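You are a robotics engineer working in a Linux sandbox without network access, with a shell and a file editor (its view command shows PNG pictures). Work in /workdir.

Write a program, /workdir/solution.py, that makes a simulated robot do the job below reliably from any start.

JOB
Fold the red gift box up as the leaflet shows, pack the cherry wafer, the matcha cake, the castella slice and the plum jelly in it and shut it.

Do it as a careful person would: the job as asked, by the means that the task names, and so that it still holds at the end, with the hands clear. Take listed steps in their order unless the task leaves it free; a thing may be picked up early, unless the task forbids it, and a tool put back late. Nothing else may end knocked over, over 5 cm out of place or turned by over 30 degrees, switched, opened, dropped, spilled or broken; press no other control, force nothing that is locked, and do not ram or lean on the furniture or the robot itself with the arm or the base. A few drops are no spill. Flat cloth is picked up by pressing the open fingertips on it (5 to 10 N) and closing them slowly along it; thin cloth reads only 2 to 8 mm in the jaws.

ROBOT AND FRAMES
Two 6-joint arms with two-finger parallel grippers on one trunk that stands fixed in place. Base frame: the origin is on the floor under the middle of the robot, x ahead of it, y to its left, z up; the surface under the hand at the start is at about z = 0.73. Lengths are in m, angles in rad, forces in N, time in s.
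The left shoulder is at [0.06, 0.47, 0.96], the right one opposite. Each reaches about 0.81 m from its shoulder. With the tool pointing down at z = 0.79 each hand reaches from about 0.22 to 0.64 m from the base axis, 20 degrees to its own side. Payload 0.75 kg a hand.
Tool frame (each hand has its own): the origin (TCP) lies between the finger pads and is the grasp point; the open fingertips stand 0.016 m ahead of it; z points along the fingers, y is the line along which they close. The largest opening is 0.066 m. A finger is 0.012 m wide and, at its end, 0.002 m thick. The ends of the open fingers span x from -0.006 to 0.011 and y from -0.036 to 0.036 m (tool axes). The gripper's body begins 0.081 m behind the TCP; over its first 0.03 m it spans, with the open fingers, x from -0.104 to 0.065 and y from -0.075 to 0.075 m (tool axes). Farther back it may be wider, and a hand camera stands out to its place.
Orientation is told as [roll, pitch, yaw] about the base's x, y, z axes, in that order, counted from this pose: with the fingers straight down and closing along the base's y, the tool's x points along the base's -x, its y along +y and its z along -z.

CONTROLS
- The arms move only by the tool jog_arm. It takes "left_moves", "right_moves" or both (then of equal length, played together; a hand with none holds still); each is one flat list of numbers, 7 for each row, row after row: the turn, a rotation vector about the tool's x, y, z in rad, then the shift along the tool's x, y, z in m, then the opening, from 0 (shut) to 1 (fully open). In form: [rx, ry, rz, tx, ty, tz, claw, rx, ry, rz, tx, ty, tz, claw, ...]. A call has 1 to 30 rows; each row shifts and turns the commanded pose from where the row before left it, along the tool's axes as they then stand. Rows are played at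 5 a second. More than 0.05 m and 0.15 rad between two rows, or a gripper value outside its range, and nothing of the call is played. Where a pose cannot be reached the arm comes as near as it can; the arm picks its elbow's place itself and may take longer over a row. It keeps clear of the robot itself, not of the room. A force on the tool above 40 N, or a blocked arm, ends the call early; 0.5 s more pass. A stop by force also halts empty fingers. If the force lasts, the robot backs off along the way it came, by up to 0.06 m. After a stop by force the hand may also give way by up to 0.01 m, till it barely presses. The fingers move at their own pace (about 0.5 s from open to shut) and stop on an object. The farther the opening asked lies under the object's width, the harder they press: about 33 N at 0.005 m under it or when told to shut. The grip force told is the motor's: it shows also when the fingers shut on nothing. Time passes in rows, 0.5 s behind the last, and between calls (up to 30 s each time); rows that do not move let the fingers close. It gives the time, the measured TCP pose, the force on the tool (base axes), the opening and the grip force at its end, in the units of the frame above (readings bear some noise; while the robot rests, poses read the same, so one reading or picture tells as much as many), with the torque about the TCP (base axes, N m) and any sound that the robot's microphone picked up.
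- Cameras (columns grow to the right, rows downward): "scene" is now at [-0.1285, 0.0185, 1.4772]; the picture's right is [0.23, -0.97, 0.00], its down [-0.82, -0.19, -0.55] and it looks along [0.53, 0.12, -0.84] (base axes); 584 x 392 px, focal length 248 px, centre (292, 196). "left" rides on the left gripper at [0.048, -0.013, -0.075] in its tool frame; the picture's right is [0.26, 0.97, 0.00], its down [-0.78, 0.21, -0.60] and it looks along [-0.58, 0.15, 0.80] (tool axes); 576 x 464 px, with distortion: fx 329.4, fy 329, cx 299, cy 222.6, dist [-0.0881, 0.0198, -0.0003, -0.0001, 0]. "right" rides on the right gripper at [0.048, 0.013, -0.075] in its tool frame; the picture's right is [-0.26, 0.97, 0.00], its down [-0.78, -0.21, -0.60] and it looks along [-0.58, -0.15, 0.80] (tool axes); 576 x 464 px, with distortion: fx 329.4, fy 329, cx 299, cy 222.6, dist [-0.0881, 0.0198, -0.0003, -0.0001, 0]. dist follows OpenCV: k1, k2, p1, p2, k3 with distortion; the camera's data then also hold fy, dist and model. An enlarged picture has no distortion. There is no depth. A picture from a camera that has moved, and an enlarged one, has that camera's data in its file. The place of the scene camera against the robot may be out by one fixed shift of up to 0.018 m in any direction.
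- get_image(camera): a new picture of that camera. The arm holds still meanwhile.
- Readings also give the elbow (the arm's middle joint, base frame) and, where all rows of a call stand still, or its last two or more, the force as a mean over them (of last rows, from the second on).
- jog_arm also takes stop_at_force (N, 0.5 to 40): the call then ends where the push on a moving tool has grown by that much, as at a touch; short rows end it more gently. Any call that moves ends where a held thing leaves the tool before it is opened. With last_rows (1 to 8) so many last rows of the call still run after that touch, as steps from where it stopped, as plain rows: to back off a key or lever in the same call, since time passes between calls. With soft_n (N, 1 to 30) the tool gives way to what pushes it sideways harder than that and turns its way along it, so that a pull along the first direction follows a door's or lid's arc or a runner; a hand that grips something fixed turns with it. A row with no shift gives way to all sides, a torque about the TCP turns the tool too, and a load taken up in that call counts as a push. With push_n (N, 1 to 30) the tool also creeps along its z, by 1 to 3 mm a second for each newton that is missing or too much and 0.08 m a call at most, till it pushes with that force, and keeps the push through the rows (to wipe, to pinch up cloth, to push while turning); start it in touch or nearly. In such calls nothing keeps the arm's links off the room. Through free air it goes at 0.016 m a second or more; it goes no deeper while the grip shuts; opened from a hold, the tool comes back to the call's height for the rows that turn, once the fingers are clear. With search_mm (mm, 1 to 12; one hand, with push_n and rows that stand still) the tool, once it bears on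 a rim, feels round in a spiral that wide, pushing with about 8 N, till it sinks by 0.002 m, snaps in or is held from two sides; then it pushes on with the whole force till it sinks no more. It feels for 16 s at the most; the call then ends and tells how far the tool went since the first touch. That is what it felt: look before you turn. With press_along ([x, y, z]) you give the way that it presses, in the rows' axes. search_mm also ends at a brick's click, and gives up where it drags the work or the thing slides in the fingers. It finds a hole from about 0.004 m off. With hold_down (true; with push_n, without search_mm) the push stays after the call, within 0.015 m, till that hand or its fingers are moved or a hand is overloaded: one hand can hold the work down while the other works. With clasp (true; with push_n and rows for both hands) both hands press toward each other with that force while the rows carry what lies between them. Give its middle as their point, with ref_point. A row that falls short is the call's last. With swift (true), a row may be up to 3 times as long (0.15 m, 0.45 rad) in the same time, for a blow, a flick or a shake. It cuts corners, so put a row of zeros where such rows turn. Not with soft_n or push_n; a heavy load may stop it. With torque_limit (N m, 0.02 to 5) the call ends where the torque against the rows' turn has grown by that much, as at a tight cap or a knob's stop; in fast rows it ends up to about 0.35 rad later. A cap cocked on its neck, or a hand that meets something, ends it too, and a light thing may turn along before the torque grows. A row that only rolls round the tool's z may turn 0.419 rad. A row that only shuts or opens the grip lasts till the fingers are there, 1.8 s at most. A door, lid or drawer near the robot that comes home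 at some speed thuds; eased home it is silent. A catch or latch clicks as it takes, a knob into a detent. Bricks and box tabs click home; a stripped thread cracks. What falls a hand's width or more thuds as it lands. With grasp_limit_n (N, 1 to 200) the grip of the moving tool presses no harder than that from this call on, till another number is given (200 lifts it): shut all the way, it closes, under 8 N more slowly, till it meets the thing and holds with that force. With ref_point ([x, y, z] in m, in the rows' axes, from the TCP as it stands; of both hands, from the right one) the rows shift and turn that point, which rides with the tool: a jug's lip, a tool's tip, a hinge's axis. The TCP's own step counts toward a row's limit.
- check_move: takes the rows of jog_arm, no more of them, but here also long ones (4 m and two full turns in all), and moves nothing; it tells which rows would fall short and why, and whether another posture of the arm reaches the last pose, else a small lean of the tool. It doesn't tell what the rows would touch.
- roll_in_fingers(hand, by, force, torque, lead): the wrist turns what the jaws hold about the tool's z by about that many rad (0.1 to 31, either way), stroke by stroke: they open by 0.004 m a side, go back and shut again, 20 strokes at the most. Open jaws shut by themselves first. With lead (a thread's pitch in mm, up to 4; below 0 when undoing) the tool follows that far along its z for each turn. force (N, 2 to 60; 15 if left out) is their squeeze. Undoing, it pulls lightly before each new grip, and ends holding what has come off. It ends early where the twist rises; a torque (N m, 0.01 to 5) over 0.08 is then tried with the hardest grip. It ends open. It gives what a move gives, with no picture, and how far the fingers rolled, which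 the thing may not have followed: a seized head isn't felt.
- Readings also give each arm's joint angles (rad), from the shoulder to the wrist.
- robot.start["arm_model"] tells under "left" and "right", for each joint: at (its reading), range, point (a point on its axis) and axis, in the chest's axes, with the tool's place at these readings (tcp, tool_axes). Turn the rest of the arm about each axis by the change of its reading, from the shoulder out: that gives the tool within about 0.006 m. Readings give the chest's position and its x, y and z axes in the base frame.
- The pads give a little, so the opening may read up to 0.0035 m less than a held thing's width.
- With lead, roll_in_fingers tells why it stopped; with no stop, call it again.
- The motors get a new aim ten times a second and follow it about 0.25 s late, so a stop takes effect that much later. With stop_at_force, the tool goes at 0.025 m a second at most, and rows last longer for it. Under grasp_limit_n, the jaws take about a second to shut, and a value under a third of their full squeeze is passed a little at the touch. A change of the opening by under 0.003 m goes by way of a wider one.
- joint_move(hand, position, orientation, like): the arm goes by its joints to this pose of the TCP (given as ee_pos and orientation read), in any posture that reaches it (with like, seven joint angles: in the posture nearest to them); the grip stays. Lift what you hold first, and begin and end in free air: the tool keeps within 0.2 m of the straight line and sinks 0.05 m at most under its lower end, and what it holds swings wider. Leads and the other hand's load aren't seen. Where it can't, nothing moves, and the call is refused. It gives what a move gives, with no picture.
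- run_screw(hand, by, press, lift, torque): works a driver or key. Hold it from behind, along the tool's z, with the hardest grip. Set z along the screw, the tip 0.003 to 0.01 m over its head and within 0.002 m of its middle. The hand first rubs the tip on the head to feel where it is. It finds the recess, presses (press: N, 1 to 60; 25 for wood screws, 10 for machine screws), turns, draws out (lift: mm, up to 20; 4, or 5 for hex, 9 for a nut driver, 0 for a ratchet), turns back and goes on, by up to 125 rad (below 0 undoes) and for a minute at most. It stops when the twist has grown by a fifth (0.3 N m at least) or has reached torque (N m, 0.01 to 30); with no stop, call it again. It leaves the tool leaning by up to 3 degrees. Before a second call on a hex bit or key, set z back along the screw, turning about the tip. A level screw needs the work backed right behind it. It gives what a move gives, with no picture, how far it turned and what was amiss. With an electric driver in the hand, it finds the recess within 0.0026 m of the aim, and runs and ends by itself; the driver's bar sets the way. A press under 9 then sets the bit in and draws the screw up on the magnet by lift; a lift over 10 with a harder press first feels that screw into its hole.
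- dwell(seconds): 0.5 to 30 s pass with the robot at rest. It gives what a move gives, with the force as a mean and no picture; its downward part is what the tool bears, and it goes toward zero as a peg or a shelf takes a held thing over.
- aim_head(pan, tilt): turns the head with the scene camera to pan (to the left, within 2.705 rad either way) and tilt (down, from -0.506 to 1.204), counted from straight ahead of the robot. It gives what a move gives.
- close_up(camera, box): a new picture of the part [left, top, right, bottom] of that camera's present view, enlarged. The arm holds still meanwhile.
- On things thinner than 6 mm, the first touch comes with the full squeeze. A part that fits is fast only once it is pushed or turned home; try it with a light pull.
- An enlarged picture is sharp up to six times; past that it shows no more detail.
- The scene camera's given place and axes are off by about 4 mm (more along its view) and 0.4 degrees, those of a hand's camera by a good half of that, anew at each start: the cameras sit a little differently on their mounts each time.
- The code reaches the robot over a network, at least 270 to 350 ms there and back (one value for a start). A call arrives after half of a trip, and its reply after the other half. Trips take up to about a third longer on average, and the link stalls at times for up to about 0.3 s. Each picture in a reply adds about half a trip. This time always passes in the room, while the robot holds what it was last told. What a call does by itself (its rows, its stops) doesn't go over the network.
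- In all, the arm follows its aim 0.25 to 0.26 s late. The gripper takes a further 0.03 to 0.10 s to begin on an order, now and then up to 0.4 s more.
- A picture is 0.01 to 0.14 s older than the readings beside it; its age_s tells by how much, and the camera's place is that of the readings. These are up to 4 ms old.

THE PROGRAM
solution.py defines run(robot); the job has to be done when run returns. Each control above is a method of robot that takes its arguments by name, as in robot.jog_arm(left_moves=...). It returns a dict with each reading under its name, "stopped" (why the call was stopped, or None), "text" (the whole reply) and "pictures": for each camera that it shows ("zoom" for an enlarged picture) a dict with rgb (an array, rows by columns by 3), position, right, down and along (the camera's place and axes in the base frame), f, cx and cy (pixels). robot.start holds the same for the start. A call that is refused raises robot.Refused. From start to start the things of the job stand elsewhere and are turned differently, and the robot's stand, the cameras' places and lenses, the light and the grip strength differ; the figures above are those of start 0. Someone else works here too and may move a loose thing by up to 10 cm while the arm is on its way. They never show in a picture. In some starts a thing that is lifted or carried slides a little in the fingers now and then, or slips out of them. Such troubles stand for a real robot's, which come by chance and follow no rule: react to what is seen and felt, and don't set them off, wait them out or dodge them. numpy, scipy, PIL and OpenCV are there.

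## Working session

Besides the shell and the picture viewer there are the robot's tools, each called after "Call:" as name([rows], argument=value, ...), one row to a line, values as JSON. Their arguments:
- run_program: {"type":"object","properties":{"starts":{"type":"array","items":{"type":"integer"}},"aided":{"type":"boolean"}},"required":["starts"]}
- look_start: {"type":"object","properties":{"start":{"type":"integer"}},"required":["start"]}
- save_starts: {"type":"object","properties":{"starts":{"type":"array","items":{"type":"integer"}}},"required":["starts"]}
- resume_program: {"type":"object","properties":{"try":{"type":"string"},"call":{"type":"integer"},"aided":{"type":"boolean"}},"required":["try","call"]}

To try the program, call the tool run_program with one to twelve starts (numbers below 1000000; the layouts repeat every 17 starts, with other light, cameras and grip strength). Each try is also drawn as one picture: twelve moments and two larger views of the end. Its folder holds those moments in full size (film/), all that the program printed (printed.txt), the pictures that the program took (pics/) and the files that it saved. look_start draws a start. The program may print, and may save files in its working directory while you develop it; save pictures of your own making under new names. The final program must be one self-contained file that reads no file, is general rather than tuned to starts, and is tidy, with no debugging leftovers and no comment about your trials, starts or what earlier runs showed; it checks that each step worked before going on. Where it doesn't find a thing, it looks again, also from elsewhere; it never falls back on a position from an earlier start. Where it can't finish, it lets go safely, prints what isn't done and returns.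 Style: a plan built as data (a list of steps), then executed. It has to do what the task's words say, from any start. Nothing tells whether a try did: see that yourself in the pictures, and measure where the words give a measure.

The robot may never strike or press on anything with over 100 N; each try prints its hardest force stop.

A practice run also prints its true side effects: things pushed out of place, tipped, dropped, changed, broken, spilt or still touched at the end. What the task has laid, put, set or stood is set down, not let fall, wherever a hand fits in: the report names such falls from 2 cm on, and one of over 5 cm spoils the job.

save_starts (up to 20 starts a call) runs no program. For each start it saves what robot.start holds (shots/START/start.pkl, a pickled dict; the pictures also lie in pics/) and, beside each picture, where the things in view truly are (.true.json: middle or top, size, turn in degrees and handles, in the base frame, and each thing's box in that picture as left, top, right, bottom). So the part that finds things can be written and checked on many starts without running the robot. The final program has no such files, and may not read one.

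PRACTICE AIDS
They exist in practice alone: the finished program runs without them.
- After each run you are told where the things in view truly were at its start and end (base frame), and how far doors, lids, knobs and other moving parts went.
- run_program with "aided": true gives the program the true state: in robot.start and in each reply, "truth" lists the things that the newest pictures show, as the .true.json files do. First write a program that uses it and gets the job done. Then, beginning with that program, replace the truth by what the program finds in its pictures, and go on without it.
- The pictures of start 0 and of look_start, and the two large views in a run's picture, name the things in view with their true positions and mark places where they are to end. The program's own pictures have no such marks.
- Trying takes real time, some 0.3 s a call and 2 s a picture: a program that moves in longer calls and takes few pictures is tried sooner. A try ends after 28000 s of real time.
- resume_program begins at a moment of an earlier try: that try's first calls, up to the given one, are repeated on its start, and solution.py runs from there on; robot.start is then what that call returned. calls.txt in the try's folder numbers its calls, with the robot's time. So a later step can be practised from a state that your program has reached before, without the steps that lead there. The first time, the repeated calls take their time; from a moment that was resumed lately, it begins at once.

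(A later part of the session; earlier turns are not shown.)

```bash
cd /workdir && ls && wc -l src/*.py && cat exp.py && cat solution.py
```

```text
__pycache__
build.py
dev.py
exp.py
fit0.py
fit1.py
fit2.py
geo0.py
kin.py
lg.sh
pics
pr.sh
reach.py
room6.pkl
runs
servo.py
servo2.py
shots
sm.sh
solution.py
src
start0
tipcal.py
tipcal2.py
tipcal3.py
tipcal4.py
    96 src/a_geometry.py
   368 src/b_arm.py
   300 src/c_vision.py
    92 src/d_calibrate.py
   125 src/e_robot.py
    95 src/f_box.py
   157 src/f_sight.py
   186 src/g_ways.py
   137 src/h_plan.py
   165 src/i_work.py
   315 src/j_steps.py
   210 src/k_pack.py
    96 src/l_run.py
  2342 total
import sys,pickle,glob;sys.path.insert(0,'/workdir/src')
from e_robot import *
np.set_printoptions(linewidth=200,suppress=True,precision=4)
SW={}
def truth(T):
    if not T: return ''
    o=[]
    for t in T:
        n=t['name']
        if n=='red gift box': o.insert(0,'box %s %g tilt %g'%(t['centre'],t['yaw'],t['tilt']))
        elif n in SW and SW[n]: o.append('%s %s %g tilt %g'%(n[:6],t['centre'],t['yaw'],t['tilt']))
        elif 'now' in t and abs(t['now'])>1.5: o.append('%s %g'%(n[13:].replace('left ','L').replace('right ','R'),t['now']))
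    return '; '.join(o)
def save(b,extra,name='state'):
    pickle.dump(({h:vars(b.hands[h]) for h in HANDS},b.scene_error,extra),open(name+'.pkl','wb'))
def restore(robot,path):
    b=Bench.__new__(Bench);b.robot=robot;b.hands=Hands(robot);b.scene=None
    A,b.scene_error,extra=pickle.load(open(path,'rb'))
    for h in HANDS:
        vars(b.hands[h]).update(A[h]);w=b.hands[h].way
        if not hasattr(w,'at'): w.at=TIP
    return b,extra
class Frame:
    def __init__(s,place): s.o=vec(place[0],place[1],TABLE);s.R=turn(UP*place[2])
    def p(s,*a): return s.o+s.R@vec(*a)*MM
    def d(s,*a): return s.R@vec(*a)
    def inv(s,p): return s.R.T@(p-s.o)/MM
def rep(b,F,tag,pic=True,hands=HANDS):
    s=''
    for h in hands:
        a=b.hands[h];s+=' %s %s err %s f %s w %.1f|'%(h[0],np.round(F.inv(a.tip(a.way.at)[0]),1),np.round(F.inv(a.tip(a.way.at)[0])-F.inv(a.way.p),1),np.round(F.R.T@a.felt),a.width*1e3)
    T=b.hands.reply.get('truth')
    if pic:
        if b.scene is None: b.picture('scene')
        pix=b.scene.project(F.p(0,0,30) if pic in (True,1) else F.p(*pic));w=b.scene.size/4.5
        T=b.robot.close_up(camera='scene',box=[int(a) for a in(*(pix-w/2),*(pix+w/2))]).get('truth')
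    print(tag,b.hands.reply['t'],s,truth(T),b.hands.heard);b.hands.heard=''
def ang(b,name):
    for t in b.hands.reply.get('truth') or []:
        if t['name']=='red gift box '+name: return t.get('now')
def boxpos(b):
    for t in b.hands.reply.get('truth') or []:
        if t['name']=='red gift box': return t['centre'],t['yaw']
def retruth(b,F,off):
    """frame from truth; off = calibrated minus true"""
    for t in b.hands.reply.get('truth') or []:
        if t['name']=='red gift box':
            G=Frame(vec(t['centre'][0],t['centre'][1],np.radians(t['yaw']))+off);F.o,F.R=G.o,G.R

from l_run import *
PIV={'left side':(-91.6,0),'right side':(91.6,0),'front wall':(0,-81.7),'back wall':(0,81.6),'lid':(0,129.4),'lid flap':(0,282.6)}
def myname(n,side):
    n=n[13:].replace('lid wing','wing').replace('lid flap','flap')
    a,b=('near','far')[::side]
    return n.replace('left',a).replace('right',b)
def truebox(T,old,off=None):
    """Box from truth; off=(shift xy, dyaw, about xy)"""
    t=[t for t in T if t['name']=='red gift box']
    if not t: return None
    t=t[0];yaw=np.radians(t['yaw']);side=1 if np.cos(yaw)>0 else -1
    ang=dict(old.angles) if old else dict.fromkeys(PANELS,0.0)
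    for k in T:
        if 'now' in k and k['name'].startswith('red gift box'): ang[myname(k['name'],side)]=k['now']
    x0=vec(t['centre'][0],side*t['centre'][1],side*wrap(yaw,np.pi))
    def res(x):
        B=Box(side,x,ang);r=[(x[:2]-x0[:2])*1e3,[np.degrees(x[2]-x0[2])]]
        for k in T:
            if k['name'][13:] in PIV and 'pivot' in k:
                n=myname(k['name'],side);rot,sh=B.frame(n)
                r.append((rot@vec(*PANELS[n][1],0)*MM+sh-k['pivot'])[:2]*1e3)
        return np.concatenate(r)
    x=solve(res,x0,1e-5,2)[0]
    if off is not None:
        p=vec(x[0],side*x[1],0);c=vec(*off[3:5],0);p=turn(UP*off[2])@(p-c)+c+vec(*off[:2],0)
        x=vec(p[0],side*p[1],x[2]+side*off[2])
    return Box(side,x,ang)
class Count:
    def __init__(s,r,n=0): s.r=r;s.n=n;s.seen={};s.start=r.start;s.Refused=getattr(r,'Refused',Exception)
    def __getattr__(s,k):
        f=getattr(s.r,k)
        def g(**a):
            s.n+=1;r=f(**a);s.last=r
            for t in r.get('truth') or []:
                if 'now' in t and t['name'].startswith('red gift box'): s.seen[t['name']]=t['now']
            return r
        return g
def short(n): return ''.join(w[0] for w in n.split()) if ' ' in n else n
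class Dev(Job):
    off=None;nh=0
    def saw(s,sight,box,loose,scanned):
        T=s.robot.last.get('truth');mis=sight.misfit(box);true=None
        o='LOC %s mis %.3f'%(np.round(box.place*(1e3,1e3,57.3)),mis)
        if T:
            if s.off is None:
                t=truebox(T,box);P=lambda b:vec(b.place[0],b.side*b.place[1],b.side*b.place[2]);s.off=np.r_[P(box)-P(t),P(t)[:2]]
            true=truebox(T,box.bent({myname(k,box.side):a for k,a in s.robot.seen.items()}),s.off)
        if true:
            o+=' err %s '%np.round((box.place-true.place)*(1e3,1e3,57.3),1)
            o+=' '.join('%s%s %.0f%+.0f'%('*'*(n in scanned),short(n),true.angles[n],box.angles[n]-true.angles[n]) for n in PANELS if n in scanned or abs(box.angles[n]-true.angles[n])>5 or abs(s.box.angles[n]-true.angles[n])>5)
        else: o+=' '+' '.join('%s %.0f'%(short(n),box.angles[n]) for n in PANELS if n in scanned or abs(box.angles[n]-s.box.angles[n])>5)
        print(o)
        pickle.dump((s.robot.last['pictures']['zoom'],s.scene_error,s.box,true or box,scanned,loose),open('v%d.pkl'%s.robot.n,'wb'))
    drops=None
    def find_sweet(s,name):
        SW.clear();SW[name]=True;return super().find_sweet(name)
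    def carry(s,hand,name,find,rot):
        if s.drops and s.failures==0 and name in s.drops:
            arm=s.hands[hand];*over,place=s.carriage(name,find,Way(*arm.tip()),rot)
            s.hands.move({hand:over},carrying=True)
            p=s.box.point(*s.drops[name]);w=arm.way.but(p=vec(*p[:2],arm.way.p[2]))
            s.hands.move({hand:[w,w]},carrying=True);s.hands.move({hand:[w.but(gap=JAW)]*4});s.wait(1.0)
            raise Trouble('DROPPED on purpose')
        return super().carry(hand,name,find,rot)
    def tr(s):
        T=s.hands.reply.get('truth') or []
        return truth([t for t in T if abs(t.get('now',99)-(s.box.angles[myname(t['name'],s.box.side)] if 'now' in t else 0))>1.2])
    def st(s,tag,*hands):
        if s.box is None: return
        o=''
        for h in hands:
            a=s.hands[h];o+=' %s lag %s w%.1f'%(h[0],np.round(s.box.basis.T@(a.tip(a.way.at)[0]-a.way.p)*1e3,1),a.width*1e3)
        r=s.hands.reply
        print(tag,round(r['t']),'#%d'%s.robot.n,o,s.tr(),s.hands.heard[s.nh:] if len(s.hands.heard)>=s.nh else s.hands.heard,r['stopped'] or '',[k for k in r if 'reach' in k] or '');s.nh=len(s.hands.heard)
        s.mark('n%d'%s.robot.n)
    def mark(s,name):
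        pickle.dump(({h:vars(s.hands[h]) for h in HANDS},s.scene_error,s.box,s.off,s.room,s.locked,s.misfit),open(name+'.pkl','wb'))
def resume(robot,path,n=0):
    robot=Count(robot,n);s=Dev.__new__(Dev);s.robot=robot;s.hands=Hands(robot);s.scene=None
    if not path.endswith('.pkl'): path=glob.glob('/workdir/runs/%s*'%path)[0][14:]+'/n%d.pkl'%n
    d=pickle.load(open('/workdir/runs/'+path,'rb'));s.scene_error=d[1]
    for h in HANDS:
        vars(s.hands[h]).update(d[0][h]);s.hands[h].doubtful=d[0][h].get('doubtful',False);w=s.hands[h].way
        if not hasattr(w,'at'): w.at=TIP
    if len(d)>=4:
        s.box,s.off=d[2:4]
        if len(d)>5: s.locked,s.misfit=d[5:7]
        if len(d)>4: s.room=d[4]
        else: s.room=pickle.load(open('/workdir/room6.pkl','rb'))
    else:
        s.box=Box(1,d[2]);s.off=np.r_[d[2]-vec(0.454,-0.016,np.radians(5.2)),0.454,-0.016]
    s.picture('scene');s.hands.reply=robot.start
    return s
    
def go(s,first=0,last=99):
    plan=[Step("find the box",Job.begin,(),(),None)]+PLAN
    if isinstance(first,str): first=[k for k,p in enumerate(plan) if first in p.words][0]
    if isinstance(last,str): last=[k for k,p in enumerate(plan) if last in p.words][0]
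    import time
    for step in plan[first:last+1]:
        try: s.perform(step)
        except (Trouble,s.robot.Refused) as e:
            print('GAVE UP',step.words,e);s.retreat();return
    s.st('END cpu %.0f'%time.process_time())
def quiet(): sys.stdout=open('log.txt','w',buffering=1)
def fresh(robot):
    quiet();return Dev(Count(robot))
import sys,os;sys.path.insert(0,'/workdir')
from exp import *
DROPS={34:{'cherry wafer':(-35,-62,0),'castella slice':(36,-66,0),'plum jelly':(80,30,0)},
       37:{'matcha cake':(-35,-60,0),'castella slice':(82,20,0),'plum jelly':(30,-95,0)},
       45:{'cherry wafer':(-78,0,0),'matcha cake':(-100,10,0),'castella slice':(36,-70,0)},
       39:{'cherry wafer':(0,150,0),'matcha cake':(30,-68,0),'plum jelly':(-20,30,0)}}
def run(robot):
    s=fresh(robot);s.drops=DROPS.get(int(os.getcwd().split('start')[-1]))
    go(s)
```

```bash
cd /workdir && cat src/a_geometry.py src/b_arm.py
```

```text
import re
from collections import namedtuple
from itertools import product

import cv2
import numpy as np
from scipy.ndimage import map_coordinates
from scipy.spatial.distance import cdist
from scipy.spatial.transform import Rotation

MM = 0.001
TABLE = 0.730                       # height of the table top
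CARD = 3 * MM                       # thickness of the card
UP = np.array([0.0, 0.0, 1.0])
HANDS = ("left", "right")
OTHER = dict(zip(HANDS, HANDS[::-1]))
SIDE = {"left": 1, "right": -1}


class Trouble(Exception):
    """A step could not be done."""


# ---------------------------------------------------------------- geometry

def vec(*a):
    return np.array(a, float)


def unit(v):
    v = np.asarray(v, float)
    return v / np.linalg.norm(v)


def turn(v):
    """Rotation matrix of a rotation vector."""
    return cv2.Rodrigues(np.asarray(v, float))[0]


def turns(axis, angles):
    """Rotation matrices about one axis by many angles."""
    k, angles = np.cross(np.eye(3), axis), np.asarray(angles)[..., None, None]
    return np.eye(3) + np.sin(angles) * k + (1 - np.cos(angles)) * (k @ k)


def turn_of(m):
    """Rotation vector of a rotation matrix."""
    return Rotation.from_matrix(m).as_rotvec()


def axes(z, y):
    """Tool axes with the fingers along z, closing as nearly along y as can be."""
    z = unit(z)
    y = unit(np.asarray(y, float) - z * (z @ np.asarray(y, float)))
    return np.stack([np.cross(y, z), y, z], 1)


def sind(a):
    return np.sin(np.radians(a))


def cosd(a):
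    return np.cos(np.radians(a))


def wrap(a, period=2 * np.pi):
    return (a + period / 2) % period - period / 2


def excess(value, easy, hard):
    """A cost that is 0 up to the easy value and 1 at the hard one."""
    return np.maximum((value - easy) / (hard - easy), 0) ** 2


def solve(residual, x, step, rounds=4):
    """Gauss-Newton least squares; gives the solution and its information matrix."""
    x = np.array(x, float)
    step = np.broadcast_to(step, x.shape)
    for _ in range(rounds):
        r = residual(x)
        jac = np.stack([(residual(x + d) - r) / s for d, s in zip(np.diag(step), step)], 1)
        x = x - np.linalg.lstsq(jac, r, rcond=None)[0]
    return x, jac.T @ jac


def descend(cost, x, steps, sizes):
    """Lower a cost by going along each of some steps for as long as that helps, for each size of step."""
    least = cost(x)
    for size, step in product(sizes, steps):
        for move in (size * step, -size * step):
            while (less := cost(x + move)) < least:
                x, least = x + move, less
    return x


DOWNWARD = axes(-UP, (0, 1, 0))
from a_geometry import *  # DEV
# -------------------------------------------------------------------- arms

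JOINTS = [0, 1, 3, 4, 5, 6]                             # the model's third joint is fixed
STIFFNESS = vec(43, 265, 227, 10, 37, 10)               # N m / rad of the joint servos
FRICTION = vec(5.0, 1.7, 3.5, 3.0, 1.7, 3.0) * 1e-3     # rad of lag without load
LOAD_FRICTION = 1.9e-3                                  # further rad of lag for each N m
SAG = 3.25e-3                                           # rad for each N m of weight
TIP = vec(0.003, 0, 0.016)                              # middle of the fingers' ends, tool axes
WRIST = vec(0, 0, 0.2)                                  # from the wrist to the TCP, tool axes
REACH = 0.58                                            # of the wrist from the shoulder, with the elbow still bent
JAW = 0.066                                             # widest opening
ROW = 0.2                                               # seconds


class Way:
    """A waypoint: where the tool's point `at` is to be, the tool's axes, its opening and the force to bear there."""

    def __init__(self, p, rot, gap=0.0, force=(0, 0, 0), speed=0.15, at=TIP):
        self.p, self.rot, self.gap, self.at = np.array(p, float), rot, gap, at
        self.force, self.speed = np.array(force, float), speed

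    def but(self, shift=0.0, **changes):
        fields = dict(p=self.p + shift, rot=self.rot, gap=self.gap, force=self.force, speed=self.speed, at=self.at)
        return Way(**{**fields, **changes})

    def backed(self):
        """The waypoint a little up and back from this one, by which the hand comes and goes."""
        return self.but(0.035 * unit(UP - self.rot[:, 2]), force=np.zeros(3), speed=0.15)

    def turned(self, pivot, spin):
        return self.but(p=pivot + turn(spin) @ (self.p - pivot), rot=turn(spin) @ self.rot)

    def towards(self, other, s):
        return Way(self.p + s * (other.p - self.p),
                   turn(s * turn_of(other.rot @ self.rot.T)) @ self.rot,
                   self.gap + s * (other.gap - self.gap),
                   self.force + s * (other.force - self.force), other.speed,
                   self.at + s * (other.at - self.at))

    def rows_to(self, other):
        here = self.p + self.rot @ (other.at - self.at)
        need = max(np.linalg.norm(other.p - here) / (other.speed * ROW),
                   np.linalg.norm(turn_of(other.rot @ self.rot.T)) / 0.11,
                   np.linalg.norm(other.force - self.force) / 3.0,
                   abs(other.gap - self.gap) / 0.02)
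        return max(1, int(np.ceil(need - 1e-6)))


def in_rows(last, paths):
    """The waypoints of each row that leads the hands, in step, from their last waypoints along their paths."""
    fine = {name: [] for name in paths}
    for k in range(max(map(len, paths.values()))):
        goal = {name: path[min(k, len(path) - 1)] for name, path in paths.items()}
        n = max(last[name].rows_to(goal[name]) for name in paths)
        for name in paths:
            fine[name] += [last[name].towards(goal[name], (i + 1) / n) for i in range(n)]
        last = goal
    return fine


def poses(path):
    """TCP places and tool axes along a path, closely enough spaced to follow the wrist."""
    ways = list(path[:1])
    for a, b in zip(path, path[1:]):
        n = int(np.linalg.norm(turn_of(b.rot @ a.rot.T)) / 0.25) + 1
        ways += [a.towards(b, (k + 1) / n) for k in range(n)]
    return np.array([w.p - w.rot @ w.at for w in ways]), np.array([w.rot for w in ways])


class Arm:
    """One arm: its chain, its calibration, and commands that make up for friction and sag."""

    def __init__(self, start, name):
        model, chest = start["arm_model"][name], np.array(start["chest position"])
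        self.name, self.side = name, SIDE[name]
        self.zero = np.array(model["at"])[JOINTS]
        self.limits = np.array(model["range"])[JOINTS]
        self.points = np.array(model["point"])[JOINTS] + chest
        self.hinges = np.array([unit(a) for a in np.array(model["axis"])[JOINTS]])
        self.tcp = np.array(model["tcp"]) + chest
        self.tool = Rotation.from_matrix(np.array(model["tool_axes"]).T).as_matrix()
        self.shoulder = self.points[1]
        self.straight = self.chain(np.zeros(6))
        self.error = np.zeros(17)       # joint zeros, base shift, camera shift, camera turn, base tilt
        self.read(start)
        self.mount = None               # the hand camera's told pose in tool axes
        self.settle(*self.chain(self.q)[:2], self.width)

    def chain(self, q):
        """TCP, tool axes, Jacobian and joint places at these joint angles."""
        rot, shift, places, hinges = np.eye(3), np.zeros(3), [], []
        for hinge, point, angle in zip(self.hinges, self.points, q - self.zero):
            places.append(rot @ point + shift)
            hinges.append(rot @ hinge)
            step = turn(hinge * angle)
            shift = shift + rot @ (point - step @ point)
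            rot = rot @ step
        tcp, places, hinges = rot @ self.tcp + shift, np.array(places), np.array(hinges)
        return tcp, rot @ self.tool, np.vstack([np.cross(hinges, tcp - places).T, hinges.T]), places

    def invert(self, tcp, rot, q):
        """Joint angles near q for a pose, and by how much they miss it."""
        weight = vec(1, 1, 1, 0.2, 0.2, 0.2)
        for _ in range(60):
            p, r, jac, _ = self.chain(q)
            miss = weight * np.r_[tcp - p, turn_of(rot @ r.T)]
            if np.abs(miss).max() < 2e-5:
                break
            jac = jac * weight[:, None]
            step = jac.T @ np.linalg.solve(jac @ jac.T + 1e-5 * np.eye(6), miss)
            q = np.clip(q + step * min(1.0, 0.3 / np.abs(step).max()), *self.limits.T)
        return q, np.linalg.norm(miss)

    def postures(self, tcp, rot):
        """Joint angles along paths of tool poses (the last axis before the vectors runs along a path).

        Gives them for the wrist bent either way, with how ill each path suits the arm (over 1 is doubtful)."""
        _, tool, jac, at = self.straight
        upper, fore, hinges = at[2] - at[1], at[4] - at[2], jac[3:].T
        ahead = np.cross(hinges[1], UP)
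        wrist = tcp - rot @ WRIST - self.shoulder - self.error[6:9]
        a, b, far = np.linalg.norm(upper), np.linalg.norm(fore), np.linalg.norm(wrist, axis=-1)
        span, rise = np.clip(far, 0.05, a + b - 1e-4), np.arcsin(wrist[..., 2] / far)
        pitch = np.arctan2(upper[2], upper @ ahead) - rise - np.arccos((a * a + span ** 2 - b * b) / (2 * a * span))
        droop = np.arctan2(fore[2], fore @ ahead) - rise + np.arccos((b * b + span ** 2 - a * a) / (2 * b * span))
        swing = np.arctan2(np.cross(ahead, wrist) @ hinges[0], wrist @ ahead)
        basis = np.stack([hinges[3], hinges[4], np.cross(hinges[3], hinges[4])], 1)
        m = basis.T @ turns(hinges[1], -droop) @ turns(hinges[0], -swing) @ rot @ tool.T @ basis
        q = np.stack([swing, pitch, droop - pitch, np.arctan2(m[..., 1, 0], -m[..., 2, 0]),
                      np.arccos(np.clip(m[..., 0, 0], -1, 1)),
                      np.arctan2(m[..., 0, 1], m[..., 0, 2]) * np.sign(hinges[3] @ hinges[5])], -1)
        crossed = np.abs(wrap(np.diff(q[..., 3], prepend=q[..., :1, 3]))) > np.pi / 2     # the wrist passes straight
        flipped = (np.cumsum(crossed, -1) % 2 == 1)[..., None]
        other = q * (1, 1, 1, 1, -1, 1) + (0, 0, 0, np.pi, 0, np.pi)
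        q = np.unwrap(np.stack([np.where(flipped, other, q), np.where(flipped, q, other)]), axis=-2)
        middle = (q.max(-2, keepdims=True) + q.min(-2, keepdims=True)) / 2
        q = q + wrap(middle) - middle - self.error[:6]
        room = np.minimum(q - self.limits[:, 0], self.limits[:, 1] - q).min(-1)
        strain = (excess(far, REACH - 0.03, REACH) + excess(np.abs(q[..., 4]), 0.6, 0.25) + excess(room, 0.35, 0.12)
                  + excess(room, 0.12, 0.05) + 0.2 * excess(np.abs(q[..., 3]), 1.2, 2.4))
        return q, strain.max(-1)

    def posture(self, path):
        """The best joint angles to begin a path with."""
        q, strain = self.postures(*poses(path))
        starts = q[strain.argsort(), 0]
        for start in starts[:2 * (strain.min() > 1)]:
            try:
                self.track(in_rows({self.name: path[0]}, {self.name: path})[self.name], start)
                return start
            except Trouble:
                continue
        return starts[0]

    def elbow(self, q):
        _, _, jac, at = self.straight
        return self.shoulder + turns(jac[3:, 0], q[..., 0]) @ turns(jac[3:, 1], q[..., 1]) @ (at[2] - at[1])

    def weight_torque(self, q):
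        tcp, rot, jac, at = self.chain(q)
        masses = vec(0, 0.8, 0.35, 0.4, 0.12, 0.45)
        centres = np.array([at[0], (at[1] + at[2]) / 2, 0.4 * at[2] + 0.6 * at[3], (at[3] + at[4]) / 2,
                            (at[4] + at[5]) / 2, tcp - rot @ vec(0.005, 0, 0.1)])
        return np.array([jac[3:, j] @ np.cross(masses[j:] @ (centres[j:] - at[j]), -9.81 * UP)
                         for j in range(6)])

    def read(self, reply):
        rot = Rotation.from_euler("xyz", reply[self.name + "_orientation"]).as_matrix() @ DOWNWARD
        self.q = self.invert(np.array(reply[self.name + "_ee_pos"]), rot,
                             np.array(reply[self.name + "_joint angles"])[JOINTS])[0]
        self.width = reply[self.name + "_width"]
        self.felt = np.array(reply[self.name + "_ft_force"])

    def read_camera(self, place, rot):
        """Joint angles from the camera pose told with a picture, which is newer than the last reading."""
        if self.mount is None:
            tcp, tool = self.chain(self.q)[:2]
            self.mount = (tool.T @ (place - tcp), tool.T @ rot)
        tool = rot @ self.mount[1].T
        self.q = self.invert(place - tool @ self.mount[0], tool, self.q)[0]

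    def settle(self, tcp, rot, gap):
        """Take this commanded pose as the one that the next rows start from."""
        self.command, self.aim, self.sense = (tcp, rot), self.q, np.zeros(6)
        self.way, self.adrift, self.doubtful = Way(*self.tip(), gap), False, False

    def true_tool(self, q, error=None):
        error = self.error if error is None else error
        tcp, rot = self.chain(q + error[:6])[:2]
        tilt = turn((*error[15:], 0))
        return self.shoulder + tilt @ (tcp - self.shoulder) + error[6:9], tilt @ rot

    def tip(self, at=TIP):
        """Where a point of the tool truly is, and the tool's true axes."""
        tcp, rot = self.true_tool(self.q)
        return tcp + rot @ at, rot

    def borne(self):
        """The force that the tool bears, judged by how far it lags behind its waypoint."""
        _, rot, jac, _ = self.chain(self.q)
        lever = jac[:3] + np.cross(jac[3:].T, rot @ self.way.at).T
        return self.way.force + np.linalg.solve(lever / STIFFNESS @ lever.T, self.way.p - self.tip(self.way.at)[0])

    def joints_for(self, way, near, rounds=25):
        """Joint angles near `near` for a waypoint, and by how much the fingertips miss it.

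        With the wrist nearly straight or the arm stretched, the tool's axes give way before its tip does."""
        weight = vec(1, 1, 1, 0.02, 0.02, 0.02)
        damping = vec(0.002, 0.002, 0.002, 0.004, 0.001, 0.001)
        low, high = self.limits[:, 0] + 0.04, self.limits[:, 1] - 0.04
        low[2] = 0.55
        q, tilt = np.array(near, float), turn((*self.error[15:], 0))
        aim, aim_rot = self.shoulder + tilt.T @ (way.p - self.error[6:9] - self.shoulder), tilt.T @ way.rot
        for _ in range(rounds + 2):
            tcp, rot, jac, _ = self.chain(q + self.error[:6])
            miss = np.r_[aim - tcp - rot @ way.at, turn_of(aim_rot @ rot.T)]
            jac[:3] += np.cross(jac[3:].T, rot @ way.at).T
            jac = jac * weight[:, None]
            for _ in range(2):
                step = np.linalg.solve(jac.T @ jac + np.diag(damping ** 2), jac.T @ (weight * miss))
                jac = jac * ~((q <= low) & (step < 0) | (q >= high) & (step > 0))
            q = np.clip(q + step * min(1.0, 0.3 / (np.abs(step).max() + 1e-9)), low, high)
            if np.abs(step).max() < 2e-4:
                break
        return q, np.linalg.norm(miss[:3]), np.linalg.norm(miss[3:])

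    def track(self, ways, q):
        """Joint angles along closely spaced waypoints, from q on."""
        steps = []
        for way in ways:
            q, miss, askew = self.joints_for(way, q, 3)
            if miss > 4 * MM or askew > 0.3:
                raise Trouble("the %s hand cannot reach %s" % (self.name, np.round(way.p, 3)))
            steps.append((way, q))
        return steps

    def sweep(self, path):
        """Waypoints and joint angles that take the fingertips straight to a path's start, the wrist turning evenly."""
        goal = path[0]
        end, miss, _ = self.joints_for(goal, self.posture(path))
        if miss > 4 * MM:
            raise Trouble("the %s hand cannot reach %s" % (self.name, np.round(goal.p, 3)))
        here, change = self.way.but(p=self.way.p + self.way.rot @ (goal.at - self.way.at), at=goal.at), end - self.aim
        count = int(max(np.linalg.norm(goal.p - here.p) / 0.038, np.linalg.norm(change[3:]) / 0.115,
                        np.linalg.norm(turn_of(goal.rot @ here.rot.T)) / 0.1)) + 2
        steps = []
        for s in np.linspace(0, 1, count + 1)[1:]:
            way, q = here.towards(goal, s), self.aim + s * change
            for _ in range(6):
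                tcp, rot = self.true_tool(q)
                jac = self.chain(q)[2][:3, :3]
                q[:3] += np.linalg.solve(jac.T @ jac + 1e-3 * np.eye(3), jac.T @ (way.p - tcp - rot @ way.at))
                q[2] = max(q[2], 0.55)
            steps.append((way.but(rot=rot), q))
        return steps + [(goal, end)]

    def lead(self, q, sense):
        """By how much the joints' aims must lead them against gravity, and against friction in the sense they go."""
        weight = self.weight_torque(q)
        return sense * (FRICTION + LOAD_FRICTION * np.abs(weight)) - SAG * weight

    def stopped(self, q):
        """A stop makes the arm's pose its command: the pose at q, or if that is unknown, one that it sank from."""
        if q is None:
            q = self.q + self.lead(self.q, np.sign(self.weight_torque(self.q))) * 0.6
        self.command, self.doubtful = self.chain(q)[:2], True

    def row(self, way, q):
        """The jog row that brings the arm to these joint angles while it bears the waypoint's force."""
        self.sense = np.clip(self.sense + (q - self.aim) / 1e-3, -1, 1)
        self.aim, self.way = q, way
        _, rot, jac, _ = self.chain(q)
        push = jac.T @ np.r_[way.force, np.cross(rot @ way.at, way.force)]
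        tcp, rot = self.chain(np.clip(q + self.lead(q, self.sense) + push / STIFFNESS, *self.limits.T))[:2]
        last_tcp, last_rot = self.command
        spin, shift = turn_of(last_rot.T @ rot), last_rot.T @ (tcp - last_tcp)
        spin *= min(1.0, 0.148 / (np.linalg.norm(spin) + 1e-9))
        shift *= min(1.0, 0.049 / (np.linalg.norm(shift) + 1e-9))
        self.command = (last_tcp + last_rot @ shift, last_rot @ turn(spin))
        return [float(a) for a in (*spin, *shift, np.clip(way.gap / JAW, 0, 1))]


class Hands:
    """Both arms, moved along waypoints."""

    def __init__(self, robot):
        self.robot = robot
        self.arms = {name: Arm(robot.start, name) for name in HANDS}
        self.heard = ""

    def __getitem__(self, name):
        return self.arms[name]

    def listen(self, reply):
        self.heard += " ".join(line for line in reply["text"].splitlines() if line.startswith("heard"))
        return reply

    def take(self, reply):
        for arm in self.arms.values():
            arm.read(reply)
        self.reply = reply  # DEV
        return self.listen(reply)

    def move(self, paths, **options):
        """Follow a list of waypoints with each hand named; equally long lists run in step."""
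        paths = {name: [path] if isinstance(path, Way) else list(path) for name, path in paths.items()}
        fine = in_rows({name: self[name].way for name in paths}, paths)
        return self.play({name: self[name].track(ways, self[name].aim) for name, ways in fine.items()}, **options)

    def play(self, steps, carrying=False, **options):
        """Send equally long lists of waypoints and joint angles to the robot.

        Card that slides off the fingers ends a call too; unless something is being carried, the move goes on."""
        done, count = 0, len(next(iter(steps.values())))
        while done < count:
            idle = {name: arm.q for name, arm in self.arms.items() if name not in steps}
            rows = {name + "_moves": [a for step in steps[name][done:done + 30] for a in self[name].row(*step)]
                    for name in steps}
            reply, options = self.take(self.robot.jog_arm(**rows, **options)), {}
            fault = reply["stopped"] or next((key for key in reply if "out of reach" in key), None)
            if not fault:
                done += 30
                continue
            print('FAULT', reply[fault] if fault in reply else fault)  # DEV
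            for name in HANDS if reply["stopped"] else steps:
                self[name].stopped(idle.get(name))
            row = re.search(r"row (\d+)", fault)
            if carrying or not row or "left the tool" not in fault:
                for name in steps:
                    arm = self[name]
                    arm.way = Way(*arm.tip(), 0.0 if carrying else arm.width)
                    arm.aim, arm.adrift = arm.q, not reply["stopped"]
                raise Trouble("a move ended early (%s)" % fault)
            done = min(done + int(row.group(1)), count) - 1
            steps = {name: steps[name][done:] + steps[name][-1:] if name in steps
                     else [(arm.way, arm.aim)] * (count - done + 1) for name, arm in self.arms.items()}
            done, count = 0, count - done + 1

    def swing(self, name, path):
        """Go through free air to the start of a path, in the posture that suits the path.

        Rows don't lead the wrist surely through its straight pose, so that stretch goes by the joints."""
        arm = self[name]
        steps = arm.sweep(path)
        straight = np.flatnonzero([abs(q[4]) < 0.3 for _, q in steps])
        if len(straight) and (steps[-1][1][4] * arm.aim[4] < 0 or abs(steps[-1][1][3] - arm.aim[3]) > 0.7):
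            beyond = min(straight[-1] + 1, len(steps) - 1)
            self.play({name: steps[:straight[0]]})
            print('  crossing', name, np.round(arm.q, 2), np.round(steps[beyond][1], 2))  # DEV
            self.jump(name, *steps[beyond])
            print('  crossed', np.round(arm.q, 2))  # DEV
            steps = steps[beyond:]
        self.play({name: steps})
        if np.abs(arm.q - arm.aim).max() > 1.0:
            arm.adrift = True
            raise Trouble("the %s arm took another posture" % name)

    def jump(self, name, way, q=None):
        """Go by the joints to a waypoint in free air; the robot's command is known afterwards."""
        arm = self[name]
        if q is None:
            q = arm.joints_for(way, arm.posture([way]))[0]
        tcp, rot = arm.chain(q)[:2]
        self.take(self.robot.joint_move(
            hand=name, position=tcp.tolist(), like=np.insert(q, 2, 0.0).tolist(),
            orientation=Rotation.from_matrix(rot @ DOWNWARD).as_euler("xyz").tolist()))
        arm.settle(tcp, rot, arm.way.gap)
```

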